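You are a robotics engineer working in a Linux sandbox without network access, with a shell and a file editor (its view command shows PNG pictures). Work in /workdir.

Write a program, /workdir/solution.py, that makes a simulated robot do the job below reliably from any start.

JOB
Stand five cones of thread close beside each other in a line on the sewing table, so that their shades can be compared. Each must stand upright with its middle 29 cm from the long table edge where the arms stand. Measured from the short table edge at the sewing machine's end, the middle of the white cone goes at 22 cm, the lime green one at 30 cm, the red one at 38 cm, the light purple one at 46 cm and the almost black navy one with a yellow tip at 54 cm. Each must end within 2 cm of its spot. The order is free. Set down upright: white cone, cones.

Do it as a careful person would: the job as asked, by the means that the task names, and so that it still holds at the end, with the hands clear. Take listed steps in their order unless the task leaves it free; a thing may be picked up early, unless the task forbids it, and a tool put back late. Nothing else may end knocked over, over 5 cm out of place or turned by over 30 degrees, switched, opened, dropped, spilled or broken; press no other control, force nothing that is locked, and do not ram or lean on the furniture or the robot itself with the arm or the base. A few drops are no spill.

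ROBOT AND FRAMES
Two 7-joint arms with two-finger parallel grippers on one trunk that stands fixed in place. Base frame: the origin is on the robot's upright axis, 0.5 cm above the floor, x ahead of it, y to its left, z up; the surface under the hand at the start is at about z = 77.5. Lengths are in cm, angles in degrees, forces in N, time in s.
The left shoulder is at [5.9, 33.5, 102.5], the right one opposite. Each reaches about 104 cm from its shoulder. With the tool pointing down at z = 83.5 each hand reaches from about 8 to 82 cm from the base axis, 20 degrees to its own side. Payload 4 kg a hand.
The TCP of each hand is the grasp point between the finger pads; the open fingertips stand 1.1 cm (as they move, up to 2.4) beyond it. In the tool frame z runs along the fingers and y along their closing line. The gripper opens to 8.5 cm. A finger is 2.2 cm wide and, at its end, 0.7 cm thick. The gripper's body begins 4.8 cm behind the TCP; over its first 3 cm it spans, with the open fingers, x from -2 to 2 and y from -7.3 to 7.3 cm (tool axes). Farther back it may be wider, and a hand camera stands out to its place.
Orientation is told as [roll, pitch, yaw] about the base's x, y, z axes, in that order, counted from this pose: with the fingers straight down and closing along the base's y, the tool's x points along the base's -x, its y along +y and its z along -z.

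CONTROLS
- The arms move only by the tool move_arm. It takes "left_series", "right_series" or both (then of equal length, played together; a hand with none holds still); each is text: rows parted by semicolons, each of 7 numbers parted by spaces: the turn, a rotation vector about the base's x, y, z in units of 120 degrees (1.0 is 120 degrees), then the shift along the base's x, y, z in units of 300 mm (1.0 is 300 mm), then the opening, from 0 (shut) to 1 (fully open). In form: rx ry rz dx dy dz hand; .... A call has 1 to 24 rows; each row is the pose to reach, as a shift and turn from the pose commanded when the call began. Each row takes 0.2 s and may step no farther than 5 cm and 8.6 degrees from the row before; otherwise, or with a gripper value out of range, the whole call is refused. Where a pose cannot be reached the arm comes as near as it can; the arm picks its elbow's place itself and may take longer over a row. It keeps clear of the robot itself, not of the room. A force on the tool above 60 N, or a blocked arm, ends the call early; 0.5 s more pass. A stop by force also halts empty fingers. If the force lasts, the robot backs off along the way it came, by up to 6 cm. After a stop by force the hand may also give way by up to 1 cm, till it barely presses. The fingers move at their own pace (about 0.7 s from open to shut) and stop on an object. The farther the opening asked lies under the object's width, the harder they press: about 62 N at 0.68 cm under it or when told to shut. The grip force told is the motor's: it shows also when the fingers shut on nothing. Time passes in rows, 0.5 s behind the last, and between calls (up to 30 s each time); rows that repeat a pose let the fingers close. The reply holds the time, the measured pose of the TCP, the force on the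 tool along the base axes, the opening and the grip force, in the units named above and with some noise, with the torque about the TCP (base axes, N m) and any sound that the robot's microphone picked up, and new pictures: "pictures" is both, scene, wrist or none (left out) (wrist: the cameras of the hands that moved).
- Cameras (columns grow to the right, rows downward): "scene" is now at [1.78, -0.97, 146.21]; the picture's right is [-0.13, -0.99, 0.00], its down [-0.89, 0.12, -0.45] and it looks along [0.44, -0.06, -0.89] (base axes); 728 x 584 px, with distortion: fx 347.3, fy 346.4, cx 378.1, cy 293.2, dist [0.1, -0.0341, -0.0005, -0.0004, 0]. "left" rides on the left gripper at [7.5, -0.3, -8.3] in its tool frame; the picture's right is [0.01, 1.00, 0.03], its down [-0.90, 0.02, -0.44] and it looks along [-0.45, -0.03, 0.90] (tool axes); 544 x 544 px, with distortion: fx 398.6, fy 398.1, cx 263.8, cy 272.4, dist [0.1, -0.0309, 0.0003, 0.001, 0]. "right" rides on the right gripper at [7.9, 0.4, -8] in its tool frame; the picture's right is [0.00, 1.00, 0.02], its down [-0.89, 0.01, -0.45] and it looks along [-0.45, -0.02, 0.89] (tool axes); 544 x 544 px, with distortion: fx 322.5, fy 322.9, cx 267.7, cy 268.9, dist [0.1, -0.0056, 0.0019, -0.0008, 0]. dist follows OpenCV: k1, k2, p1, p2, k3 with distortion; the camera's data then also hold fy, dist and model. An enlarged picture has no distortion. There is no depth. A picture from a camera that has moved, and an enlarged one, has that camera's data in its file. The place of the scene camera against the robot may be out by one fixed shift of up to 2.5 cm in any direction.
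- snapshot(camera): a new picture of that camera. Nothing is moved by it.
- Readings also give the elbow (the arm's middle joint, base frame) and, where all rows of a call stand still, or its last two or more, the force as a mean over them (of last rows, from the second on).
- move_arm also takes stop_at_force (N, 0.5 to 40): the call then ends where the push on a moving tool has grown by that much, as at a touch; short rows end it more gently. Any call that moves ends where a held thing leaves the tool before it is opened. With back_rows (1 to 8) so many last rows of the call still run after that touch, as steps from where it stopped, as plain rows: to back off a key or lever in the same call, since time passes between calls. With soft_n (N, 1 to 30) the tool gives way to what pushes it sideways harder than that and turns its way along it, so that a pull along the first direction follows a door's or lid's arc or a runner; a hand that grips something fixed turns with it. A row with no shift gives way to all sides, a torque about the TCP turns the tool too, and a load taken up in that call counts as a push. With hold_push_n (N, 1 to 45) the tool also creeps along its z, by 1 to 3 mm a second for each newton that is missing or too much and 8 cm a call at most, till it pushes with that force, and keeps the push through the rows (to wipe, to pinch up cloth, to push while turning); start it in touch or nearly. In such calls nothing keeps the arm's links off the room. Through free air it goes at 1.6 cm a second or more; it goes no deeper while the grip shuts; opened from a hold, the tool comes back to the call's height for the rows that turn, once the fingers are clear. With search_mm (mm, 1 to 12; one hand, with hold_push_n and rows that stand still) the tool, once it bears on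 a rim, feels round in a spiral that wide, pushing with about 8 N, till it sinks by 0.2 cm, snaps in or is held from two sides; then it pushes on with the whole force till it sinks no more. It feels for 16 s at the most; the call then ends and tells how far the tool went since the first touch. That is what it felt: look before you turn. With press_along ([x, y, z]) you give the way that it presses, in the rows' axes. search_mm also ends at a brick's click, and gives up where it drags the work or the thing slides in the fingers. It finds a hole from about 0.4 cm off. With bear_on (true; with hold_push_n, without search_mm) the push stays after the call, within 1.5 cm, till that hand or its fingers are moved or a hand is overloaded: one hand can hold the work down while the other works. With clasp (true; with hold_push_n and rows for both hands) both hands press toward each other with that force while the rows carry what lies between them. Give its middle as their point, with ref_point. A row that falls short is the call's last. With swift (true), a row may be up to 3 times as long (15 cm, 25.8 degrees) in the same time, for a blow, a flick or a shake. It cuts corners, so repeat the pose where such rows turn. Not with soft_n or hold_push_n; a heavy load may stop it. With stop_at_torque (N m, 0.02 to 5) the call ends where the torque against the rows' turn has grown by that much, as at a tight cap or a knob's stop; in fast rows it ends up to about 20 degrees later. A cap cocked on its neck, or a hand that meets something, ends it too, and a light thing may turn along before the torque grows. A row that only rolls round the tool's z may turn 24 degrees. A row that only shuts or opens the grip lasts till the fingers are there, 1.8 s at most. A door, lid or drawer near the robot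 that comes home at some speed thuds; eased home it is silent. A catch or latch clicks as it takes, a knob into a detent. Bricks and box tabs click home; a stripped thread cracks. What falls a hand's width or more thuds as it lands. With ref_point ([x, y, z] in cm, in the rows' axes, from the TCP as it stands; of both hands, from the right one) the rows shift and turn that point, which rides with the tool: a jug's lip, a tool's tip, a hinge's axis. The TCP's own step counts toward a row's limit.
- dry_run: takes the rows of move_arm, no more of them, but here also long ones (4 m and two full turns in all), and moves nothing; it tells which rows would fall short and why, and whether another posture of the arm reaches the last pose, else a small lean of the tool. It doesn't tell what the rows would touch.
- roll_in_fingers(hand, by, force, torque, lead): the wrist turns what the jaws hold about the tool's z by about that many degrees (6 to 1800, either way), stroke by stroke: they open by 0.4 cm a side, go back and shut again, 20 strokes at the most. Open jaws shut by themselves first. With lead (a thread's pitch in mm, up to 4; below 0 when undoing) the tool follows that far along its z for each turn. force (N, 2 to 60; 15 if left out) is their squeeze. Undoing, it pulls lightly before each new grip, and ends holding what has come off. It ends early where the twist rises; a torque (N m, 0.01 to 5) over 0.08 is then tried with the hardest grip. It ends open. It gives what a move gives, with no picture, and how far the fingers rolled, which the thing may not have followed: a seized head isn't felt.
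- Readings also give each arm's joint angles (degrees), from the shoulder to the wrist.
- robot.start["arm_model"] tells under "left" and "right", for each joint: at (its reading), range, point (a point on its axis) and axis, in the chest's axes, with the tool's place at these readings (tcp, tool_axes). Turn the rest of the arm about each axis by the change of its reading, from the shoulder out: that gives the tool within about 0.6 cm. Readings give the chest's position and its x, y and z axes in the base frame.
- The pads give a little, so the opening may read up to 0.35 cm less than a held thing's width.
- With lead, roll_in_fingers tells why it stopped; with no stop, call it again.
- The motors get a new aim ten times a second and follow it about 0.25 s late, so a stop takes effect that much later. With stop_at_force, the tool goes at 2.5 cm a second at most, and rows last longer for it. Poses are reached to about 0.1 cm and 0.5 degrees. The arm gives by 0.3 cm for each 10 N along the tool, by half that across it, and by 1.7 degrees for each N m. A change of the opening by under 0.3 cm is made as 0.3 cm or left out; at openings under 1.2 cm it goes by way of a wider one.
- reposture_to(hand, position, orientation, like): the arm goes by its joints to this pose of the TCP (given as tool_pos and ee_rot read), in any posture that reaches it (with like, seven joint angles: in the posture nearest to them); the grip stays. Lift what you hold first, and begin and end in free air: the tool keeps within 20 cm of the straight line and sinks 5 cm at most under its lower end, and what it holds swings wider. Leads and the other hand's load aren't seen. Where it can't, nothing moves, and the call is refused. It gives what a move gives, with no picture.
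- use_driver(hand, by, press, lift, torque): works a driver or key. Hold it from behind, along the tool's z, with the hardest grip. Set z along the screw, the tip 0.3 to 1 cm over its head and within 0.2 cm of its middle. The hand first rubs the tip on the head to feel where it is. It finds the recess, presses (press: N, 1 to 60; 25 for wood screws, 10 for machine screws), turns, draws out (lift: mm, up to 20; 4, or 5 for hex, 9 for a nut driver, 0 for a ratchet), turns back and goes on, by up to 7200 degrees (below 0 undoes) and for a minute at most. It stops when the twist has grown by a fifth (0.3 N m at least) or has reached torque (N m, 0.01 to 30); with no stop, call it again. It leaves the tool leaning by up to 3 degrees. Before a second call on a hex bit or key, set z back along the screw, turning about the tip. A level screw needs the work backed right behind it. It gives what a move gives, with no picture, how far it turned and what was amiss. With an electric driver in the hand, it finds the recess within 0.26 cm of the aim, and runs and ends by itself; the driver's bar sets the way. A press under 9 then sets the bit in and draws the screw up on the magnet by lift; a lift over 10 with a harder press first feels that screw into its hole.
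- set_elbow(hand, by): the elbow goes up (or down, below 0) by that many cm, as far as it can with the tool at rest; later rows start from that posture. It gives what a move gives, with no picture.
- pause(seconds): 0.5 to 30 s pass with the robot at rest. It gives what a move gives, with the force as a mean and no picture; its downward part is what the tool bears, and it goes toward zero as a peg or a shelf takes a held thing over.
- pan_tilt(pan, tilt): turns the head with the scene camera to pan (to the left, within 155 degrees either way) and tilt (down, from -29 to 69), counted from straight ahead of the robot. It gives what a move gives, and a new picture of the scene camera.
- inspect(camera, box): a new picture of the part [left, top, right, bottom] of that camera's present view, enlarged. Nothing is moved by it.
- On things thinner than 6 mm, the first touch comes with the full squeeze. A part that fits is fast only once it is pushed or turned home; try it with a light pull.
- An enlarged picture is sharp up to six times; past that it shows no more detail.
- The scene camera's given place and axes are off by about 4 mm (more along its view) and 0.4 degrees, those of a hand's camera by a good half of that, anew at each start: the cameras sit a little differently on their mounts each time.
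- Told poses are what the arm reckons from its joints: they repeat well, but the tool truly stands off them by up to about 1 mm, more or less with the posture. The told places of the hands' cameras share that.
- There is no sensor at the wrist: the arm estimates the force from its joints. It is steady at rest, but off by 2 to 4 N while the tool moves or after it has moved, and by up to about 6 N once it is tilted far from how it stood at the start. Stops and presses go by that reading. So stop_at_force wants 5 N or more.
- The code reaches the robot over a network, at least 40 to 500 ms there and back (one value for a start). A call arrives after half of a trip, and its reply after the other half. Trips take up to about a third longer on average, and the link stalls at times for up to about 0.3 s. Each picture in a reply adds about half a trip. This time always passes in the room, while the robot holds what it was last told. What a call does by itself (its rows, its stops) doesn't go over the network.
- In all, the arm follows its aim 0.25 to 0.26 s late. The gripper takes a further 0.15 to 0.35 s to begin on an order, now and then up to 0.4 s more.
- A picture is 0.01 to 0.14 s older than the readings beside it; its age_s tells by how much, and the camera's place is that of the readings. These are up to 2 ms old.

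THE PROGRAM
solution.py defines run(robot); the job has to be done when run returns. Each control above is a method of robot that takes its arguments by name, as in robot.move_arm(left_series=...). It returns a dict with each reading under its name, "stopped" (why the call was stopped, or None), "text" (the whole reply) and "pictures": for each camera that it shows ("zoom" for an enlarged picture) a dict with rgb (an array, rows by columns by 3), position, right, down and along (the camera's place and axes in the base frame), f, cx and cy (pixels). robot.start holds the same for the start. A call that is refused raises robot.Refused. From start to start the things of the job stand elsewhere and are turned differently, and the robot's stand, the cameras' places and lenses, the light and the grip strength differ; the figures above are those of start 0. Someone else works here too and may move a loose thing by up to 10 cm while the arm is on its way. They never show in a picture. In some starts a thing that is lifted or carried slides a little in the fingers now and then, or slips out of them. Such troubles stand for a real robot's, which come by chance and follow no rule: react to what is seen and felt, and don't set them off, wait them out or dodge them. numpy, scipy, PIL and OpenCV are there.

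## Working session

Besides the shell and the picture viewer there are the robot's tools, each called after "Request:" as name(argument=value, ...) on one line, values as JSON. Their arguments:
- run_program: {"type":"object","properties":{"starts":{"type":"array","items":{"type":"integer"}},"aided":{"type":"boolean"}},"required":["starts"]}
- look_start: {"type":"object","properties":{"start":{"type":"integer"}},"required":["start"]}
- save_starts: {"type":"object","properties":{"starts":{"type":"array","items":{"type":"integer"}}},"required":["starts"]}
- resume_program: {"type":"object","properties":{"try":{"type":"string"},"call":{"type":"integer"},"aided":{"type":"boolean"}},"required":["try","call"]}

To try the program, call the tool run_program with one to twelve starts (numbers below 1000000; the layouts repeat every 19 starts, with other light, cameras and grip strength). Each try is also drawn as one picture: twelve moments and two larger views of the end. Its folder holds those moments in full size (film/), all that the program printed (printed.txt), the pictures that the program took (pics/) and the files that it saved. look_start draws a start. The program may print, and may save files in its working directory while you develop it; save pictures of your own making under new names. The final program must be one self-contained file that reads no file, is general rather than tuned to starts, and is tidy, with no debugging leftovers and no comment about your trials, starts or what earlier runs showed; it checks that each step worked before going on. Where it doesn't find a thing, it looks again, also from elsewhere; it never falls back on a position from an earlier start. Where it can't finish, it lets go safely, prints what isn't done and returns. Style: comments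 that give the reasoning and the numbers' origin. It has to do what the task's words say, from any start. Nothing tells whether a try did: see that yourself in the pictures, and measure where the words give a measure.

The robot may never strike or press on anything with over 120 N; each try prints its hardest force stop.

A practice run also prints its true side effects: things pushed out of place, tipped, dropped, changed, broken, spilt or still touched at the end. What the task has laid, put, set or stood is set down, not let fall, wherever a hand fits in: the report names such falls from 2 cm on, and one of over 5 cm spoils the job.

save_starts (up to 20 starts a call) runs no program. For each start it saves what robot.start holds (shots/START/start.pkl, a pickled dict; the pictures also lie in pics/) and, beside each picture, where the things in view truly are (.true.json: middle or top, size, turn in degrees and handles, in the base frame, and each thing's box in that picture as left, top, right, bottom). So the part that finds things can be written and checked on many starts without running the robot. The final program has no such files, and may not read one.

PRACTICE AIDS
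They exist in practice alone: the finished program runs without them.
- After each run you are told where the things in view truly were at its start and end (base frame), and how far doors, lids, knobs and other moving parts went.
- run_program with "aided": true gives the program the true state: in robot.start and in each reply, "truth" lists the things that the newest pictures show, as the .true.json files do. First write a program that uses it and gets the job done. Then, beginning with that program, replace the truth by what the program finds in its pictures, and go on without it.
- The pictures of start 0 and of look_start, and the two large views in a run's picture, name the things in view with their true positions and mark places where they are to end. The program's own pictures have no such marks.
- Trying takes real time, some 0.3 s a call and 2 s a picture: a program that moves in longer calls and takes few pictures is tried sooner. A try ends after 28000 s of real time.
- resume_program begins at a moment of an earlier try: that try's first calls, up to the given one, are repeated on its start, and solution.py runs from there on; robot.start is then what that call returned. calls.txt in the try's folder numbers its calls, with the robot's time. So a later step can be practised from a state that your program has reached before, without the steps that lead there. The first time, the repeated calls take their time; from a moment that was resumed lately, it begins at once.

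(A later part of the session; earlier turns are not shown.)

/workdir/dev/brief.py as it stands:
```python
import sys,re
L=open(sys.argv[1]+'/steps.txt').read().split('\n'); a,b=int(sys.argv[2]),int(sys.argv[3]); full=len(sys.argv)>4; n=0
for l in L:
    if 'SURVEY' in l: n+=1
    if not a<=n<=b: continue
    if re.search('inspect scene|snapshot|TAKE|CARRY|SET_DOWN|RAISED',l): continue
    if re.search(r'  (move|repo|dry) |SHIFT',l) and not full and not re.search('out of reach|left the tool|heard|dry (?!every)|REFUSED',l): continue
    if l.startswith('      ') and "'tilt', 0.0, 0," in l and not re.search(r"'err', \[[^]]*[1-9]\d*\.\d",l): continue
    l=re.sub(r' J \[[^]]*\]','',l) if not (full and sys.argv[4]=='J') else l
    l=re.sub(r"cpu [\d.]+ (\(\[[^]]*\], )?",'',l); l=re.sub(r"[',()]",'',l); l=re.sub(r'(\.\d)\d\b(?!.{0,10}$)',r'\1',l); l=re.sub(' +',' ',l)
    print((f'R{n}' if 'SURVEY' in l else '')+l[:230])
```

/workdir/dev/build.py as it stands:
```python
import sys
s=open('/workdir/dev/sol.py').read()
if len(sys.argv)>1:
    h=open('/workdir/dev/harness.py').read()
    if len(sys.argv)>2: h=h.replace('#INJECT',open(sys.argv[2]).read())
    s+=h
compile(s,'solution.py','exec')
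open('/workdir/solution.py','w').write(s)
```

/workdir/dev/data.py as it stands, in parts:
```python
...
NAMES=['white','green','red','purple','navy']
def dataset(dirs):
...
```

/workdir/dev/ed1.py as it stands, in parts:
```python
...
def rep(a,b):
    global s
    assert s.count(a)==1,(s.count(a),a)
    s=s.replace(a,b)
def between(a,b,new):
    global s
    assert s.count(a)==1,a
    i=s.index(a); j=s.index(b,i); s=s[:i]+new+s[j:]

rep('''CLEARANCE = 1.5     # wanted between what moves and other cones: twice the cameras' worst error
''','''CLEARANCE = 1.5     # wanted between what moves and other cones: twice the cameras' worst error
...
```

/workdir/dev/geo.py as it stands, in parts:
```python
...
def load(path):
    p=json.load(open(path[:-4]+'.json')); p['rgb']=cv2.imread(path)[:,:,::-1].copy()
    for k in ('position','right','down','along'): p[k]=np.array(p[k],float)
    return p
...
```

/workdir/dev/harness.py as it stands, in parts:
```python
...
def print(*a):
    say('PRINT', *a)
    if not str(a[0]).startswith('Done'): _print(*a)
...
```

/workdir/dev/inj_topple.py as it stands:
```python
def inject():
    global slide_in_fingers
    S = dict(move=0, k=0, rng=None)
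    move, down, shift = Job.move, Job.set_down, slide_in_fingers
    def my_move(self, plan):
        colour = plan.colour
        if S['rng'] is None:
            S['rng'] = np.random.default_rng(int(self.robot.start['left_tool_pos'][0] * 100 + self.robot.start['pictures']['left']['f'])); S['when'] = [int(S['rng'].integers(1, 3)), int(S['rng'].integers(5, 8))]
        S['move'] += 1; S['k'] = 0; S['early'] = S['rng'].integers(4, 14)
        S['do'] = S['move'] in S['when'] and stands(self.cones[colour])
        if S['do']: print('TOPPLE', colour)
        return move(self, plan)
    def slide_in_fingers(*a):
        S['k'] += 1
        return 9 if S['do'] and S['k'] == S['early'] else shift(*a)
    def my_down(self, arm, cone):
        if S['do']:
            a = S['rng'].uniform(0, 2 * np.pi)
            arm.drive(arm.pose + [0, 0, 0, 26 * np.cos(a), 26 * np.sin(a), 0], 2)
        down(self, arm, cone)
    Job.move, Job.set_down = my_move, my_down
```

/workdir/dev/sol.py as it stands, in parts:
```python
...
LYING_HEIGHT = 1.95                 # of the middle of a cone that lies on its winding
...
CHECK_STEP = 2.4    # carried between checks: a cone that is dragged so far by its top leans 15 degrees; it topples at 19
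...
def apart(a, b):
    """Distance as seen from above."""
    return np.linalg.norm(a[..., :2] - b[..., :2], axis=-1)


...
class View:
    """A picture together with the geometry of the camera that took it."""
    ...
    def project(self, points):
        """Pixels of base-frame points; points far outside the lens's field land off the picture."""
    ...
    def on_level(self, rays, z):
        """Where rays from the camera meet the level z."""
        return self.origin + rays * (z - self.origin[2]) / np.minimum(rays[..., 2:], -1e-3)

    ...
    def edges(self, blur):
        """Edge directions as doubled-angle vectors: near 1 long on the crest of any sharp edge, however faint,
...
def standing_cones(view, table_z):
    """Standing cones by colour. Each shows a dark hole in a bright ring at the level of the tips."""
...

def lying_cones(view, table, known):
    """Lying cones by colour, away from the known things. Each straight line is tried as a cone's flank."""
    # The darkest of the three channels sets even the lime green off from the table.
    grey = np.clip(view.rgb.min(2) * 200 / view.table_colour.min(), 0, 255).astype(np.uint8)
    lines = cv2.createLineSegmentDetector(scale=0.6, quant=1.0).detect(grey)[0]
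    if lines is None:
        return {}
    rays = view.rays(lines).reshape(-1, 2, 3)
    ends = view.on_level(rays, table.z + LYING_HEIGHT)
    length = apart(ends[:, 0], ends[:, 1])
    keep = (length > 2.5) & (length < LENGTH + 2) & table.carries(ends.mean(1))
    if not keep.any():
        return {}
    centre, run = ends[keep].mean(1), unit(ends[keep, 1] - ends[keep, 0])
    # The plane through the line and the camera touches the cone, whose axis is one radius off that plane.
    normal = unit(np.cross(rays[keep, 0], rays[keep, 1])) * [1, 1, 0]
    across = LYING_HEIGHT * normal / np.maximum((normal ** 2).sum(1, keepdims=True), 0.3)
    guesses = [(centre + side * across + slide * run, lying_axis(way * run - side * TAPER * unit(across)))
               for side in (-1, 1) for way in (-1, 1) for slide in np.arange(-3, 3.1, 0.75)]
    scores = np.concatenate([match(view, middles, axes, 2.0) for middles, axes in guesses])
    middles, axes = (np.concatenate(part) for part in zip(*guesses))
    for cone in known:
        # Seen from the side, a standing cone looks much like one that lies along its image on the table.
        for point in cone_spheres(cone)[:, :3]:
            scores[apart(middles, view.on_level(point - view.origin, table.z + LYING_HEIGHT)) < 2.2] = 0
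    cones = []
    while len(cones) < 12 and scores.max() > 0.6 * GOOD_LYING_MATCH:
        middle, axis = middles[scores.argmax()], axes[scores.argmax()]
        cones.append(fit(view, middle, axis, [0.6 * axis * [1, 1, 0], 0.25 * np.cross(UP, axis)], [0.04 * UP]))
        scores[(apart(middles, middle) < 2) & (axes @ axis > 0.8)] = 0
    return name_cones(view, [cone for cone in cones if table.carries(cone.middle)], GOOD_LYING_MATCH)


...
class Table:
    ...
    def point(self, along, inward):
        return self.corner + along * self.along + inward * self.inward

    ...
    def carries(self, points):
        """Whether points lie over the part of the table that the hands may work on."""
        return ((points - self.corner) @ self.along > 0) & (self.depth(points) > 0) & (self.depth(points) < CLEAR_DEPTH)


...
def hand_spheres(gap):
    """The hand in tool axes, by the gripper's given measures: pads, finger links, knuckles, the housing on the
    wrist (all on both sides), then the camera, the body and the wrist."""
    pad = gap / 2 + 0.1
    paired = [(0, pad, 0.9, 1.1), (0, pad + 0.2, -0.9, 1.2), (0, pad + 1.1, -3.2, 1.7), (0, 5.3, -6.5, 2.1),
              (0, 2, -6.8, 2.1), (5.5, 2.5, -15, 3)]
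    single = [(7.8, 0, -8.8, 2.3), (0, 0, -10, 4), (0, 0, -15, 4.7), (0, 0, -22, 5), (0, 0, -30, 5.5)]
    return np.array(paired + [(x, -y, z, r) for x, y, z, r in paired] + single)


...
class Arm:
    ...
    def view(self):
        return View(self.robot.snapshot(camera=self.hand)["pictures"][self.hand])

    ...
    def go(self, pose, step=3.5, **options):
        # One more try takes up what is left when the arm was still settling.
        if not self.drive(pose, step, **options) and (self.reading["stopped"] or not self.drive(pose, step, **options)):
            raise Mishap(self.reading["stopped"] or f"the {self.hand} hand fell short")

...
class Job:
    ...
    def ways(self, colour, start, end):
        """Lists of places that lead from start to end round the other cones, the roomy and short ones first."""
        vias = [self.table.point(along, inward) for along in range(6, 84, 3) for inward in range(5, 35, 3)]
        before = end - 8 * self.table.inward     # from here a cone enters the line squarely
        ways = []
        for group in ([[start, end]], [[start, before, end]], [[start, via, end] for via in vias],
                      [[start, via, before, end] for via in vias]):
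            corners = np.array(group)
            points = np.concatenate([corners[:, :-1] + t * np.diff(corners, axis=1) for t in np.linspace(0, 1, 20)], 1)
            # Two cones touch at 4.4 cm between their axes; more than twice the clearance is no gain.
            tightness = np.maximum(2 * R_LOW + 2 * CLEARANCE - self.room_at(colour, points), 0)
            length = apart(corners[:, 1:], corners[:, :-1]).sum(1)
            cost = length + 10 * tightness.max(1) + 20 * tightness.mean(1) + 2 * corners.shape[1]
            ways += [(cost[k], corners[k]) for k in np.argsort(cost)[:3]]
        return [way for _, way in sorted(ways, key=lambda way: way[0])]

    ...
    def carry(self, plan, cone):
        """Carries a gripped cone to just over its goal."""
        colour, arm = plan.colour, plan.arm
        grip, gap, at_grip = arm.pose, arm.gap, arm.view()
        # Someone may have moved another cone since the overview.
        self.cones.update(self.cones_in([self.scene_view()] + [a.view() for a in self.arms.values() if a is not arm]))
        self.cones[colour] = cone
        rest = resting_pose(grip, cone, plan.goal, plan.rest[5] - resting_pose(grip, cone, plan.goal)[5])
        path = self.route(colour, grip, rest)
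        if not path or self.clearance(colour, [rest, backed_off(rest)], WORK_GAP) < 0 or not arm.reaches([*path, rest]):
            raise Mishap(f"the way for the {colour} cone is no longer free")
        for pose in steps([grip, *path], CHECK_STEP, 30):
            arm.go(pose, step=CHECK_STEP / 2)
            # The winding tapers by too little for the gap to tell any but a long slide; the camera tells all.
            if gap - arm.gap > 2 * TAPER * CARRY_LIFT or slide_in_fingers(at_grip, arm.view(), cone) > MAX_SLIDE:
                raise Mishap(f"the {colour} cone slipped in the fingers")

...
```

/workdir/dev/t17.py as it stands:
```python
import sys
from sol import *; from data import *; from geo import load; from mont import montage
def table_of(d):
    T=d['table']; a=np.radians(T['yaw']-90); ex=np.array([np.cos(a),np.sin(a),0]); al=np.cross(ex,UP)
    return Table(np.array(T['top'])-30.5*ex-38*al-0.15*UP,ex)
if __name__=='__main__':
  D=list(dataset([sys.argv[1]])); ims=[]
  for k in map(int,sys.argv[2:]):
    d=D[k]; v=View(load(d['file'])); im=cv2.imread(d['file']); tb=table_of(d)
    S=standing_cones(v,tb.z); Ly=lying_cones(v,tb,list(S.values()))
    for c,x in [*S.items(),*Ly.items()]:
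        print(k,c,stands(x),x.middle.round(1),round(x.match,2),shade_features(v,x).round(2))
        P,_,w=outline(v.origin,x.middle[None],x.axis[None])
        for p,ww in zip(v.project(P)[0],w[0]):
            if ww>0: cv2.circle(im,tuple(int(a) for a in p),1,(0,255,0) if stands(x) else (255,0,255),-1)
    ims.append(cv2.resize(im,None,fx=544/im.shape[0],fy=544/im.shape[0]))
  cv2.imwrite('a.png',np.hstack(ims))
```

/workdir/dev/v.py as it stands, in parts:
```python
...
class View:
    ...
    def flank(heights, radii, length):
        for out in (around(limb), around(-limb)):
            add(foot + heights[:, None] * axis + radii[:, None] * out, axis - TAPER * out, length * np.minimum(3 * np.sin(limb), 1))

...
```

```bash
cd /workdir/dev; cp sol.py sol_v4.py; cat > ed2.py <<'E'
exec(open('ed1.py').read().split("rep('''CLEARANCE")[0])
between('def lying_cones(view','    centre, run = ends[keep]','''def straight_edges(view):
    """Short pieces of the picture's straight edges, as pairs of pixels."""
    field = view.edges(2.0)
    trend = cv2.GaussianBlur(field, (0, 0), 5.0)
    # About 0.25 on the crest of a lone edge that keeps its direction, far less in grain and patterns.
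    straight = (field * trend).sum(2)
    rows, columns = np.nonzero((straight > 0.04) & (straight == cv2.dilate(straight, np.ones((9, 9), np.uint8))))
    angle = np.arctan2(trend[rows, columns, 1], trend[rows, columns, 0]) / 2
    pixels, run = np.c_[columns, rows], np.c_[-np.sin(angle), np.cos(angle)]
    return np.stack([pixels - run, pixels + run], 1)


def lying_cones(view, table, known):
    """Lying cones by colour, away from the known things. Each straight edge is tried as a cone's flank."""
    lines = straight_edges(view)
    if not len(lines):
        return {}
    rays = view.rays(lines).reshape(-1, 2, 3)
    ends = view.on_level(rays, table.z + LYING_HEIGHT)
    keep = table.carries(ends.mean(1))
    if not keep.any():
        return {}
''')
rep('''        vias = [self.table.point(along, inward) for along in range(6, 84, 3) for inward in range(5, 35, 3)]
''','''        vias = [np.r_[self.table.point(along, inward)[:2], start[2]]
                for along in range(6, 84, 3) for inward in range(5, 35, 3)]
''')
rep('arm.go(pose, step=CHECK_STEP / 2)','arm.go(pose, step=CHECK_STEP / 2, stop_at_force=12)')
open('sol.py','w').write(s)
E
python ed2.py; cat > t19.py <<'E'
import sys,glob,time,importlib
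from t17 import table_of
from data import *; from geo import load
M=importlib.import_module(sys.argv[1]); N=dict(zip(NAMES,M.SPOT_ALONG))
from collections import Counter
C=Counter(); bad=[]; miss=[]; T=[]; done=set(); errs=[]
for r in sorted(glob.glob('../runs/01[12]_*')):
    L=json.load(open(r+'/log.json'))
    for k,d in enumerate(dataset([r])):
        if d['cam']=='scene' or d['tag'] not in('survey','look_closely'): continue
        ly={n:t for n,t in d['cones'].items() if t['tilt']>80}
        key=(r[12:],d['cam'],d['tag'],str([np.round(np.array(t['centre'][:2])/1.5) for t in ly.values()]),str(np.round(np.array(d['read'].get(d['cam']+'_tool_pos',[0]))/4)))
        C[key]+=1
        if not ly or C[key]>(6 if d['tag']!='survey' else 2): continue
        v=M.View(load(d['file'])); tb=table_of(d); tol=4.5 if d['cam']=='zoom' else 1.3
        if d['cam']=='zoom':
            sh=eval(open(r+'/printed.txt').readline().split('shift')[1]); v=M.View(load(d['file']),np.array(sh)); tol=1.5
        S={c:x for c,x in M.standing_cones(v,tb.z).items() if tb.carries(x.middle)}
        t0=time.time(); F=M.lying_cones(v,tb,list(S.values())); T.append(time.time()-t0)
        for n,t in ly.items():
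            px=v.project(np.array(t['centre']))
            if not ((px>50)&(px<v.size-50)).all(): continue
            g=F.get(N[n]); ok=g is not None and M.apart(g.middle,np.array(t['centre']))<tol
            C[(d['tag'],d['cam']=='zoom',n,bool(ok))]+=1
            if ok: errs.append(M.apart(g.middle,np.array(t['centre'])))
            else: miss.append(f"{r[8:]}:{k}:{d['cam'][0]}:{n}:{d['tag'][0]}"+(f":wrong{M.apart(g.middle,np.array(t['centre'])):.1f}" if g else ''))
        for c,g in F.items():
            if c not in [N[n] for n in ly]: bad.append((round(g.match,2),c,d['tag'][0]))
print(sorted((k,v) for k,v in C.items() if len(k)==4)); print(miss); print('false',len(bad),sorted(bad)[-12:]); print(len(T),np.mean(T),np.max(T),np.percentile(errs,[50,90,99]))
E
(python t19.py sol_v4 > o1.txt & python t19.py sol > o2.txt; wait); cat o1.txt o2.txt
```

```text
[(('look_closely', False, 'green', True), 7), (('look_closely', False, 'navy', True), 1), (('look_closely', False, 'purple', True), 4), (('look_closely', False, 'red', False), 2), (('look_closely', False, 'red', True), 28), (('look_closely', False, 'white', False), 1), (('look_closely', False, 'white', True), 26), (('survey', False, 'green', False), 4), (('survey', False, 'green', True), 3), (('survey', False, 'navy', True), 1), (('survey', False, 'purple', False), 3), (('survey', False, 'purple', True), 8), (('survey', False, 'red', False), 6), (('survey', False, 'red', True), 33), (('survey', False, 'white', False), 1), (('survey', False, 'white', True), 18), (('survey', True, 'green', False), 1), (('survey', True, 'green', True), 3), (('survey', True, 'navy', True), 1), (('survey', True, 'purple', False), 3), (('survey', True, 'purple', True), 1), (('survey', True, 'red', False), 1), (('survey', True, 'red', True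), 10), (('survey', True, 'white', True), 14)]
['011_start1:30:z:purple:s:wrong31.8', '011_start10:31:l:white:s:wrong7.4', '011_start1003:44:l:red:s', '011_start1003:333:l:red:l', '011_start1003:374:l:red:s', '012_start1:30:z:purple:s:wrong31.8', '012_start10:124:z:green:s:wrong1.9', '012_start10:125:l:green:s', '012_start10:129:l:green:s:wrong2.3', '012_start10:143:l:green:s', '012_start10:153:l:green:s:wrong2.3', '012_start1003:113:l:red:l', '012_start1003:118:r:red:s', '012_start1003:120:r:red:s', '012_start1003:121:l:red:s', '012_start1003:144:r:red:s', '012_start1003:162:z:red:s', '012_start1003:162:z:purple:s:wrong33.7', '012_start1003:163:l:purple:s', '012_start1003:167:l:purple:s', '012_start1003:168:r:purple:s', '012_start8:30:l:white:l:wrong1.3']
false 205 [(0.5, 'navy', 's'), (0.5, 'red', 's'), (0.5, 'red', 's'), (0.51, 'navy', 's'), (0.51, 'navy', 's'), (0.52, 'navy', 's'), (0.52, 'navy', 's'), (0.52, 'navy', 's'), (0.53, 'navy', 's'), (0.53, 'navy', 's'), (0.54, 'navy', 's'), (0.54, 'navy', 's')]
233 0.4647812792159969 0.5860409736633301 [0.33440363 0.51470764 1.10031272]
[(('look_closely', False, 'green', True), 7), (('look_closely', False, 'navy', True), 1), (('look_closely', False, 'purple', True), 4), (('look_closely', False, 'red', True), 30), (('look_closely', False, 'white', False), 1), (('look_closely', False, 'white', True), 26), (('survey', False, 'green', False), 1), (('survey', False, 'green', True), 6), (('survey', False, 'navy', True), 1), (('survey', False, 'purple', True), 11), (('survey', False, 'red', True), 39), (('survey', False, 'white', True), 19), (('survey', True, 'green', False), 2), (('survey', True, 'green', True), 2), (('survey', True, 'navy', True), 1), (('survey', True, 'purple', False), 3), (('survey', True, 'purple', True), 1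), (('survey', True, 'red', True), 11), (('survey', True, 'white', True), 14)]
['011_start1:30:z:purple:s:wrong1.6', '012_start1:30:z:purple:s:wrong1.8', '012_start10:124:z:green:s:wrong1.9', '012_start10:125:l:green:s', '012_start1003:91:z:purple:s:wrong1.6', '012_start8:30:l:white:l:wrong1.3', '012_start8:99:z:green:s']
false 244 [(0.5, 'navy', 's'), (0.5, 'red', 's'), (0.5, 'red', 's'), (0.51, 'navy', 's'), (0.51, 'navy', 's'), (0.52, 'navy', 's'), (0.52, 'navy', 's'), (0.52, 'navy', 's'), (0.53, 'navy', 's'), (0.53, 'navy', 's'), (0.54, 'navy', 's'), (0.54, 'navy', 's')]
233 0.7728389240641451 1.0740392208099365 [0.34901597 0.49283902 1.06135921]
```

```bash
cd /workdir; python dev/brief.py runs/012_start10 7 10 | cut -c1-200; cd dev; python t17.py ../runs/012_start10 125 129
```

```text
R7 264.6 #256 SURVEY 
 264.6 #257 NEXT_MOVE lime green left [43.0 5.2 86.4 0.0 0.0 70.0] [56.1 18.9 86.4 0.0 0.0 70.07]
 264.6 #257 PRINT TOPPLE lime green
 269.5 #259 LOOK_CLOSELY at [43.2 5.5] err [0.1 0.4 -0.4] tilt 0.0 0 m 0.57
 289.3 #279 PRINT Looking again: the lime green cone slipped in the fingers
R8 297.1 #287 SURVEY 
 lime green at [47.7 15.5] err [-0.0 0.1 -0.5] tilt 92.8 92 m 0.56 off 9.03
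 301.9 #289 LOOK_CLOSELY at [47.7 15.7] err [-0.0 0.3 -0.5] tilt 92.8 92 m 0.57
 306.0 #292 NEXT_MOVE lime green left [47.9 16.3 81.3 -32.5 12.7 68.6] [45.4 17.3 84.7 39.8 -41.84 43.61]
 312.6 #295 PRINT Looking again: stopped in row 2 left hand: the force on the tool changed by as much as was asked; the commanded pose now lies on the rows line as far along as the tool got
R9 319.4 #303 SURVEY 
 lime green at [47.7 15.5] err [-0.0 0.1 -0.5] tilt 92.8 92 m 1.0 off 9.04
 324.1 #305 LOOK_CLOSELY at [47.7 15.8] err [-0.1 0.4 -0.5] tilt 92.8 92 m 0.55
 328.4 #308 NEXT_MOVE navy right [31.9 -6.2 86.4 0.0 0.0 -84.9] [58.2 -4.9 86.4 0.0 0.0 -84.93]
 332.2 #310 LOOK_CLOSELY at [32.0 -6.5] err [-0.0 -0.2 -0.4] tilt 0.0 0 m 0.57
 350.6 #330 PRINT Looking again: the navy cone slipped in the fingers
R10 359.4 #338 SURVEY 
 lime green at [47.7 15.4] err [-0.0 0.0 -0.5] tilt 92.8 92 m 0.99 off 9.08
 364.3 #340 LOOK_CLOSELY at [47.7 15.7] err [-0.0 0.3 -0.5] tilt 92.8 92 m 0.55
 368.4 #343 NEXT_MOVE navy right [39.0 -5.8 86.4 0.0 0.0 -84.9] [58.2 -4.9 86.4 0.0 0.0 -84.93]
 372.3 #345 LOOK_CLOSELY at [39.1 -6.1] err [-0.0 -0.1 -0.4] tilt 0.0 0 m 0.58
 385.3 #357 PRINT Looking again: the navy cone slipped in the fingers
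125 light purple True [57.4  3.7 84.6] 0.56 [-1.12  0.16  0.27  0.02]
125 red True [56.7 10.9 84.6] 0.53 [-2.03  1.54 -0.11 -0.  ]
125 white True [55.2 26.7 84.6] 0.44 [-0.41  0.03 -0.07  0.  ]
125 navy False [31.  -9.1 80.8] 0.54 [-2.04 -0.17  0.14 -1.24]
125 white False [64.6 36.2 80.8] 0.42 [-0.18 -0.04  0.09  0.09]
125 red False [55.2 13.  80.8] 0.35 [-1.87  1.31 -0.14 -0.09]
129 light purple True [57.4  3.6 84.6] 0.57 [-1.14  0.17  0.28  0.01]
129 red True [56.6 10.9 84.6] 0.53 [-2.03  1.6  -0.08 -0.  ]
129 white True [55.2 26.7 84.6] 0.43 [-0.41  0.02 -0.07  0.  ]
129 navy False [30.9 -9.2 80.8] 0.51 [-2.1  -0.19  0.09 -1.27]
129 white False [64.7 36.1 80.8] 0.43 [-0.1  -0.04  0.09  0.09]
129 lime green False [47.6 15.7 80.8] 0.53 [-0.55 -0.25 -0.7  -0.02]
```

View /workdir/dev/a.png

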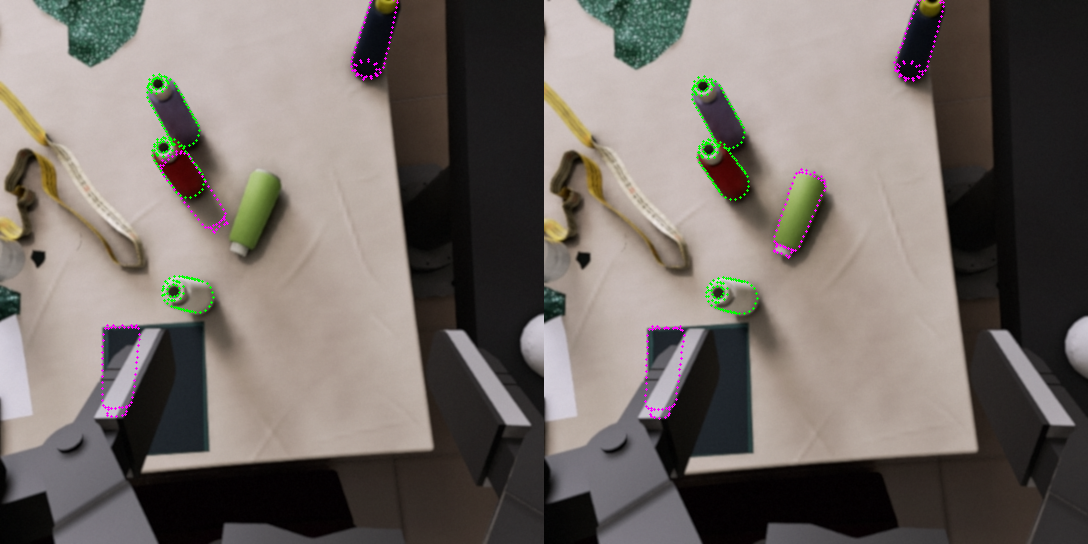

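```bash
cd /workdir; python dev/brief.py runs/012_start10 8 8 J | cut -c1-230 | sed -n 6,14p; python dev/brief.py runs/012_start10 12 15 | cut -c1-200; grep "#29[3-6] " runs/012_start10/steps.txt | cut -c1-420 | head -5; sed -n 293,297p runs/012_start10/calls.txt | cut -c1-300
```

```text
 306.0 #291 repo left [43.0 30.9 118.0] [-0.1 35.0 90.0] gap 8.4 0.2 F [0.5 -1.4 0.0] J [-34.5 12.8 -14.9 78.1 -30.1 100.9 106.8] 
 306.0 #292 dry every row is in reach
 306.0 #292 NEXT_MOVE lime green left [47.9 16.3 81.3 -32.5 12.7 68.6] [45.4 17.3 84.7 39.8 -41.84 43.61]
 308.6 #293 move left [49.8 21.3 95.9] [0.2 34.9 68.6] gap 6.5 0.2 F [0.7 -0.6 1.1] J [-18.3 36.2 -21.0 85.9 -20.8 74.6 119.4] 
 309.6 #294 move left [49.9 21.4 89.1] [0.1 35.0 68.7] gap 6.5 0.1 F [0.7 -0.6 2.2] J [-18.5 41.8 -20.9 90.4 -20.2 65.4 123.2] 
 312.6 #295 move left [49.0 18.9 85.4] [-0.3 34.6 68.7] gap 6.5 0.1 F [0.6 0.4 0.6] J [-16.4 44.0 -21.7 95.0 -20.9 57.3 123.6] ["stopped in row 2 left hand: the force on the tool changed by as much as was asked; the commanded pose
 312.6 #295 PRINT Looking again: stopped in row 2 left hand: the force on the tool changed by as much as was asked; the commanded pose now lies on the rows line as far along as the tool got
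 314.2 #296 move left [50.8 24.0 93.2] [-0.4 35.2 68.5] gap 6.5 0.1 F [0.3 -0.8 -1.0] J [-21.6 39.6 -21.7 85.7 -19.2 72.8 122.4] 
 315.0 #297 move left [50.8 24.0 95.9] [-0.4 35.2 68.5] gap 6.5 0.1 F [1.0 -1.1 -0.8] J [-21.8 37.6 -22.1 83.5 -19.3 76.4 120.7] 
R12 443.3 #409 SURVEY 
 lime green at [48.3 15.5] err [0.5 0.1 -0.5] tilt 92.8 92 m 0.48 off 8.49
 449.0 #411 LOOK_CLOSELY at [47.6 15.8] err [-0.1 0.4 -0.5] tilt 92.8 92 m 0.56
 453.8 #414 NEXT_MOVE lime green left [47.8 16.3 81.3 -23.2 9.1 68.5] [41.1 18.1 81.3 -24.9 -1.53 93.52]
R13 487.1 #447 SURVEY 
 lime green at [40.9 17.5] err [-0.2 0.1 -0.4] tilt 92.8 92 m 0.59 off 15.24
 492.9 #449 LOOK_CLOSELY at [41.0 17.8] err [-0.1 0.4 -0.4] tilt 92.8 92 m 0.6
 497.3 #452 NEXT_MOVE lime green left [41.0 18.4 81.3 -44.9 -2.8 93.6] [41.2 16.6 84.7 47.7 3.05 93.65]
R14 535.3 #486 SURVEY 
 535.3 #487 NEXT_MOVE lime green left [40.9 17.4 86.4 0.0 0.0 95.0] [56.1 18.9 86.4 0.0 0.0 95.07]
 540.0 #489 LOOK_CLOSELY at [40.9 17.7] err [-0.1 0.4 -0.4] tilt 0.0 0 m 0.59
R15 571.9 #524 SURVEY 
 571.9 #524 PRINT Done: the white cone stands 0.2 cm from its spot.
 571.9 #524 PRINT Done: the lime green cone stands 0.3 cm from its spot.
 571.9 #524 PRINT Done: the red cone stands 0.3 cm from its spot.
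 571.9 #524 PRINT Done: the light purple cone stands 0.4 cm from its spot.
 571.9 #524 PRINT Done: the navy cone stands 0.4 cm from its spot.
 571.9 #524 PRINT TRUE off [0.2 0.2 0.1 0.8 0.8] tilt [0 0 0 0 0] rounds 14

 308.6 #293     move left [49.86, 21.37, 95.92] [0.2, 34.9, 68.6] gap 6.59 0.2 F [0.7, -0.6, 1.1] J [-18.3, 36.2, -21.0, 85.9, -20.8, 74.6, 119.4] 
 309.6 #294     move left [49.95, 21.45, 89.11] [0.1, 35.0, 68.7] gap 6.59 0.1 F [0.7, -0.6, 2.2] J [-18.5, 41.8, -20.9, 90.4, -20.2, 65.4, 123.2] 
 312.6 #295     move left [49.0, 18.97, 85.4] [-0.3, 34.6, 68.7] gap 6.59 0.1 F [0.6, 0.4, 0.6] J [-16.4, 44.0, -21.7, 95.0, -20.9, 57.3, 123.6] ["stopped in row 2 (left hand): the force on the tool changed by as much as was asked; the commanded pose now lies on the row's line, as far along as the tool got"]
 312.6 #295 take RAISED Mishap("stopped in row 2 (left hand): the force on the tool changed by as much as was asked; the commanded pose now lies on the row's line, as far along as the tool got")
 312.6 #295 PRINT Looking again: stopped in row 2 (left hand): the force on the tool changed by as much as was asked; the commanded pose now lies on the row's line, as far along as the tool got
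293 308.6 s move_arm
294 309.6 s move_arm
295 312.6 s move_arm
296 314.2 s move_arm
297 315.0 s move_arm
```

```bash
cd /workdir/dev; cat > ed3.py <<'E'
exec(open('ed1.py').read().split("rep('''CLEARANCE")[0])
rep('while len(cones) < 12 and','while len(cones) < 20 and')
rep('(0, 0, -10, 4), (0, 0, -15, 4.7)','(0, 0, -10, 4.7), (0, 0, -15, 4.7)')
open('sol.py','w').write(s)
E
python ed3.py; python t19.py sol | tail -3 | cut -c1-600; cd ..; python dev/build.py h dev/inj_topple.py
```

```text
['011_start1:30:z:purple:s:wrong1.6', '012_start1:30:z:purple:s:wrong1.8', '012_start10:124:z:green:s:wrong1.9', '012_start1003:91:z:purple:s:wrong1.6', '012_start8:30:l:white:l:wrong1.3', '012_start8:99:z:green:s']
false 254 [(0.5, 'navy', 's'), (0.5, 'red', 's'), (0.5, 'red', 's'), (0.51, 'navy', 's'), (0.51, 'navy', 's'), (0.52, 'navy', 's'), (0.52, 'navy', 's'), (0.52, 'navy', 's'), (0.53, 'navy', 's'), (0.53, 'navy', 's'), (0.54, 'navy', 's'), (0.54, 'navy', 's')]
233 1.0193308832307741 1.3379697799682617 [0.35408527 0.50117923 1.08524082]
```

Request:
run_program(starts=[1003,4,12,17], aided=true)

```text
start 1003: the program ran to its end; ended at 411 s after 370 calls; force stops 0; side effects: none; picture: runs/013_start1003/film.png
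truly, at the start (base frame, cm): cone of thread middle [41.4, 27.3, 83.5], turned 93.0 degrees; table behind the tape measure top [58.1, 6.2, 77.8], turned 93.0 degrees; cone of thread middle [42.9, 1.3, 83.4], turned 93.0 degrees; cone of thread middle [41.1, 14.2, 83.5], turned 93.0 degrees; cone of thread middle [52.7, -33.4, 83.5], turned -15.0 degrees; cone of thread middle [38.2, -23.5, 83.4], turned 171.0 degrees; lid middle [82.3, 16.2, 97.6], turned 93.0 degrees; lower satin facing middle [61.7, 34.3, 77.8], its own corners [[69.1, 26.2, 77.8], [68.1, 43.2, 77.8], [54.2, 42.4, 77.8], [55.2, 25.4, 77.8]], 100% lying open; upper satin facing middle [61.7, 34.5, 77.9], its own corners [[68.5, 26.8, 77.9], [67.5, 42.9, 77.9], [54.8, 42.2, 77.9], [55.7, 26.0, 77.9]], 100% lying open
truly, at the end (base frame, cm): cone of thread middle [56.1, 22.0, 83.5], turned 93.0 degrees; table behind the tape measure top [58.1, 6.2, 77.8], turned 93.0 degrees; cone of thread middle [56.5, 14.1, 83.4], turned 93.0 degrees; cone of thread middle [57.1, 6.0, 83.5], turned 109.0 degrees; cone of thread middle [57.4, -1.9, 83.5], turned -14.0 degrees; cone of thread middle [57.8, -9.9, 83.4], turned 171.0 degrees; upper satin facing middle [61.7, 34.5, 77.9], its own corners [[68.5, 26.8, 77.9], [67.5, 42.9, 77.9], [54.8, 42.2, 77.9], [55.7, 26.0, 77.9]], 100% lying open; lower satin facing middle [61.7, 34.3, 77.8], its own corners [[69.1, 26.2, 77.8], [68.1, 43.2, 77.8], [54.2, 42.4, 77.8], [55.2, 25.4, 77.8]], 100% lying open
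spot err white [0.31, -0.08, -0.19] navy [0.4, -0.08, -0.19] scene shift [0.7, -1.39, -2.42]
TOPPLE red
Looking again: the red cone slipped in the fingers
TRUE off [0.3, 0.3, 0.5, 0.4, 0.4] tilt [0, 0, 0, 0, 0] rounds 8

start 4: the program ran to its end; ended at 383 s after 365 calls; force stops 0; side effects: none; picture: runs/013_start4/film.png
truly, at the start (base frame, cm): cone of thread middle [41.8, 24.0, 83.6], turned 84.0 degrees; table behind the tape measure top [54.7, 0.4, 77.8], turned 84.0 degrees; cone of thread middle [38.9, -1.9, 83.5], turned 84.0 degrees; cone of thread middle [39.3, 11.2, 83.6], turned 84.0 degrees; cone of thread middle [44.2, -32.0, 83.6], turned -98.0 degrees; cone of thread middle [38.6, -18.8, 83.5], turned 44.0 degrees; glitter sleeve piece middle [68.5, -42.1, 78.0], its own corners [[79.2, -69.8, 78.1], [80.0, -47.5, 77.9], [56.6, -23.0, 77.9], [53.7, -38.2, 78.1]], 100% lying open; black crepe offcut middle [55.4, -49.4, 77.8], its own corners [[66.1, -50.0, 77.9], [64.1, -43.5, 77.8], [52.4, -38.5, 77.8], [45.9, -61.4, 77.8]], 100% lying open; glitter edged snippet middle [74.3, -34.6, 77.9], its own corners [[74.3, -37.6, 77.8], [77.0, -33.9, 77.8], [71.8, -33.5, 77.8], [72.4, -36.7, 77.8]], 100% lying open; tape measure middle [73.5, -6.3, 78.4], its own corners [[90.1, -33.4, 78.1], [81.7, 1.5, 77.8], [81.5, 1.6, 79.7], [88.8, -34.8, 78.0]], 79% lying open; lower satin facing middle [63.0, 27.5, 77.8], its own corners [[68.9, 18.2, 77.8], [70.8, 35.2, 77.8], [57.0, 36.7, 77.8], [55.1, 19.8, 77.8]], 100% lying open; upper satin facing middle [63.0, 27.7, 77.9], its own corners [[68.4, 18.9, 77.9], [70.2, 35.0, 77.9], [57.5, 36.4, 77.9], [55.7, 20.3, 77.9]], 100% lying open; lid middle [80.3, 6.2, 97.7], turned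 84.0 degrees; water bottle middle [80.3, 6.2, 88.0], turned 84.0 degrees
truly, at the end (base frame, cm): cone of thread middle [55.3, 16.7, 83.6], turned 60.0 degrees; table behind the tape measure top [54.7, 0.4, 77.8], turned 84.0 degrees; cone of thread middle [54.5, 8.7, 83.5], turned 84.0 degrees; cone of thread middle [53.6, 0.8, 83.6], turned 84.0 degrees; cone of thread middle [52.8, -6.7, 83.6], turned -97.0 degrees; cone of thread middle [51.9, -14.7, 83.5], turned 44.0 degrees; upper satin facing middle [63.0, 27.7, 77.9], its own corners [[68.4, 18.9, 77.9], [70.2, 35.0, 77.9], [57.5, 36.4, 77.9], [55.7, 20.3, 77.9]], 100% lying open; lower satin facing middle [63.0, 27.5, 77.8], its own corners [[68.9, 18.2, 77.8], [70.8, 35.2, 77.8], [57.0, 36.7, 77.8], [55.1, 19.8, 77.8]], 100% lying open
spot err white [0.48, 0.4, -0.33] navy [0.31, 0.42, -0.33] scene shift [-0.28, -0.02, -2.14]
TOPPLE white
Looking again: the white cone slipped in the fingers
TRUE off [0.5, 0.5, 0.5, 0.8, 0.7] tilt [0, 0, 0, 0, 0] rounds 8

start 12: the program ran to its end; ended at 645 s after 560 calls; force stops 0; side effects: none; picture: runs/013_start12/film.png
truly, at the start (base frame, cm): cone of thread middle [43.2, 22.6, 83.9], turned 89.0 degrees; table behind the tape measure top [58.2, 0.3, 78.1], turned 89.0 degrees; cone of thread middle [42.7, -3.4, 83.8], turned 89.0 degrees; cone of thread middle [41.9, 9.6, 83.9], turned 89.0 degrees; cone of thread middle [50.9, -28.5, 83.9], turned 18.0 degrees; cone of thread middle [36.0, -22.0, 83.8], turned -58.0 degrees; lower satin facing middle [64.0, 28.0, 78.2], its own corners [[70.8, 19.4, 78.2], [71.1, 36.4, 78.2], [57.2, 36.7, 78.2], [56.8, 19.7, 78.2]], 100% lying open; upper satin facing middle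 [64.0, 28.2, 78.2], its own corners [[70.2, 19.9, 78.2], [70.5, 36.1, 78.2], [57.8, 36.4, 78.2], [57.4, 20.2, 78.2]], 100% lying open; tape measure middle [77.6, -4.7, 78.7], its own corners [[96.6, -30.2, 78.4], [85.0, 3.8, 78.1], [84.8, 3.9, 80.0], [95.4, -31.7, 78.3]], 79% lying open; glitter sleeve piece middle [75.9, -40.8, 78.3], its own corners [[89.0, -67.4, 78.4], [87.7, -45.1, 78.2], [62.3, -22.8, 78.2], [60.7, -38.2, 78.4]], 100% lying open; lid middle [83.2, 8.4, 98.0], turned 89.0 degrees; black crepe offcut middle [63.5, -49.2, 78.2], its own corners [[74.2, -48.9, 78.2], [71.6, -42.6, 78.2], [59.5, -38.7, 78.2], [55.1, -62.1, 78.2]], 100% lying open; glitter edged snippet middle [80.9, -32.8, 78.2], its own corners [[81.2, -35.8, 78.2], [83.5, -31.8, 78.2], [78.3, -32.0, 78.2], [79.3, -35.1, 78.1]], 100% lying open; water bottle middle [83.2, 8.4, 88.3], turned 89.0 degrees; dark trimming middle [78.6, 8.5, 78.2], its own corners [[79.3, 7.3, 78.2], [78.8, 10.0, 78.2], [77.7, 9.0, 78.2], [77.6, 7.7, 78.2]], 100% lying open
truly, at the end (base frame, cm): cone of thread middle [57.2, 16.8, 83.9], turned 43.0 degrees; table behind the tape measure top [58.2, 0.3, 78.1], turned 89.0 degrees; cone of thread middle [57.0, 8.9, 83.8], turned 89.0 degrees; cone of thread middle [56.9, 0.4, 83.9], turned 38.0 degrees; cone of thread middle [56.7, -7.7, 83.9], turned 18.0 degrees; cone of thread middle [56.5, -15.7, 83.8], turned -59.0 degrees
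spot err white [0.15, 0.25, 0.34] navy [0.08, 0.25, 0.34] scene shift [1.3, 0.4, -1.1]
TOPPLE white
Looking again: the white cone slipped in the fingers
TOPPLE red
Looking again: the red cone slipped in the fingers
TRUE off [0.5, 0.6, 0.2, 0.1, 0.1] tilt [0, 0, 0, 0, 0] rounds 12

start 17: the program ran to its end; ended at 514 s after 366 calls; force stops 0; side effects: none; picture: runs/013_start17/film.png
truly, at the start (base frame, cm): cone of thread middle [42.2, 27.5, 84.5], turned 90.0 degrees; table behind the tape measure top [57.7, 5.5, 78.8], turned 90.0 degrees; cone of thread middle [42.2, 1.5, 84.4], turned 90.0 degrees; cone of thread middle [41.2, 14.5, 84.5], turned 90.0 degrees; cone of thread middle [51.2, -24.9, 84.5], turned -43.0 degrees; cone of thread middle [34.5, -11.5, 84.4], turned -2.0 degrees; lower satin facing middle [62.9, 33.4, 78.8], its own corners [[69.8, 24.9, 78.8], [69.7, 41.9, 78.8], [55.8, 41.9, 78.8], [55.9, 24.9, 78.8]], 100% lying open; upper satin facing middle [62.8, 33.5, 78.9], its own corners [[69.2, 25.4, 78.9], [69.2, 41.6, 78.9], [56.4, 41.6, 78.9], [56.4, 25.5, 78.9]], 100% lying open; lid middle [82.4, 14.1, 98.6], turned 90.0 degrees; water bottle middle [82.4, 14.1, 88.9], turned 90.0 degrees; dark trimming middle [77.9, 14.2, 78.8], its own corners [[78.6, 13.0, 78.8], [78.1, 15.7, 78.8], [76.9, 14.6, 78.8], [76.9, 13.4, 78.8]], 100% lying open; glitter trimming middle [83.0, 19.8, 78.9], its own corners [[84.1, 17.0, 78.8], [86.1, 21.0, 78.8], [80.5, 21.9, 78.8], [80.3, 18.9, 78.8]], 100% lying open; tape measure middle [77.1, 0.9, 79.3], its own corners [[96.7, -24.1, 79.1], [84.4, 9.6, 78.8], [84.2, 9.7, 80.7], [95.6, -25.6, 78.9]], 79% lying open
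truly, at the end (base frame, cm): cone of thread middle [56.3, 21.5, 84.5], turned 90.0 degrees; table behind the tape measure top [57.7, 5.5, 78.8], turned 90.0 degrees; cone of thread middle [56.3, 13.6, 84.4], turned 89.0 degrees; cone of thread middle [56.2, 5.5, 84.5], turned 37.0 degrees; cone of thread middle [56.3, -2.2, 84.5], turned -44.0 degrees; cone of thread middle [56.2, -10.4, 84.4], turned -1.0 degrees; upper satin facing middle [62.8, 33.5, 78.9], its own corners [[69.2, 25.4, 78.9], [69.2, 41.6, 78.9], [56.4, 41.6, 78.9], [56.4, 25.5, 78.9]], 100% lying open; lower satin facing middle [62.9, 33.4, 78.8], its own corners [[69.8, 24.9, 78.8], [69.7, 41.9, 78.8], [55.8, 41.9, 78.8], [55.9, 24.9, 78.8]], 100% lying open
spot err white [0.08, 0.11, -0.21] navy [-0.02, 0.11, -0.21] scene shift [0.85, 0.33, -1.89]
TOPPLE red
Looking again: the red cone slipped in the fingers
TRUE off [0.1, 0.1, 0.0, 0.3, 0.1] tilt [0, 0, 0, 0, 0] rounds 8
```

```bash
cd /workdir; ls runs | tail -5; ls runs/013_start12 | head; grep -n "len(cones) < 20\|stop_at_force=12\|start\[2\]" dev/sol.py; python dev/brief.py runs/013_start12 1 14 | grep "NEXT_MOVE\|PRINT" | cut -c1-160
```

```text
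012_start8
013_start1003
013_start12
013_start17
013_start4
calls.txt
film
film.png
log.json
pics
printed.txt
solution.py
steps.txt
361:    while len(cones) < 20 and scores.max() > 0.6 * GOOD_LYING_MATCH:
818:        vias = [np.r_[self.table.point(along, inward)[:2], start[2]]
977:            arm.go(pose, step=CHECK_STEP / 2, stop_at_force=12)
 31.7 #30 NEXT_MOVE white left [43.1 22.4 86.4 0.0 0.0 88.8] [57.1 16.5 86.4 0.0 0.0 88.86]
 31.7 #30 PRINT TOPPLE white
 58.8 #54 PRINT Looking again: the white cone slipped in the fingers
 76.7 #67 NEXT_MOVE white left [52.5 23.1 81.3 -42.7 13.9 71.9] [41.3 20.5 84.6 17.8 -44.33 21.95]
 137.3 #115 NEXT_MOVE white left [43.0 20.5 86.4 0.0 0.0 63.8] [57.1 16.5 86.4 0.0 0.0 63.86]
 186.3 #157 NEXT_MOVE lime green left [42.6 -3.6 86.4 0.0 0.0 88.8] [56.9 8.5 86.4 0.0 0.0 88.86]
 255.3 #219 NEXT_MOVE red right [47.5 3.2 81.3 33.0 30.5 -47.3] [46.1 3.4 84.6 -35.1 -32.41 -47.3]
 295.1 #253 NEXT_MOVE red left [47.1 2.4 86.4 0.0 0.0 88.8] [56.8 0.5 86.4 0.0 0.0 88.86]
 295.1 #253 PRINT TOPPLE red
 322.9 #279 PRINT Looking again: the red cone slipped in the fingers
 344.2 #292 NEXT_MOVE navy right [35.9 -21.8 86.4 0.0 0.0 -91.1] [56.5 -15.4 86.4 0.0 0.0 -91.14]
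 398.0 #338 NEXT_MOVE lime green left [56.8 8.7 86.4 0.0 0.0 88.8] [41.9 8.8 86.4 0.0 0.0 88.86]
 457.4 #388 NEXT_MOVE red right [54.1 4.4 81.3 -28.6 -20.0 -235.0] [46.3 -10.1 84.6 55.8 -14.99 -285.03]
 519.2 #437 NEXT_MOVE red right [46.6 -8.8 86.4 0.0 0.0 -91.1] [56.8 0.5 86.4 0.0 0.0 -91.14]
 557.1 #473 NEXT_MOVE lime green left [41.9 9.0 86.4 0.0 0.0 88.8] [56.9 8.5 86.4 0.0 0.0 88.86]
 596.7 #511 NEXT_MOVE light purple right [50.8 -28.3 86.4 0.0 0.0 -91.1] [56.6 -7.4 86.4 0.0 0.0 -91.14]
 644.9 #560 PRINT Done: the white cone stands 0.1 cm from its spot.
 644.9 #560 PRINT Done: the lime green cone stands 0.3 cm from its spot.
 644.9 #560 PRINT Done: the red cone stands 0.2 cm from its spot.
 644.9 #560 PRINT Done: the light purple cone stands 0.3 cm from its spot.
 644.9 #560 PRINT Done: the navy cone stands 0.2 cm from its spot.
 644.9 #560 PRINT TRUE off [0.5 0.6 0.2 0.1 0.1] tilt [0 0 0 0 0] rounds 12
```

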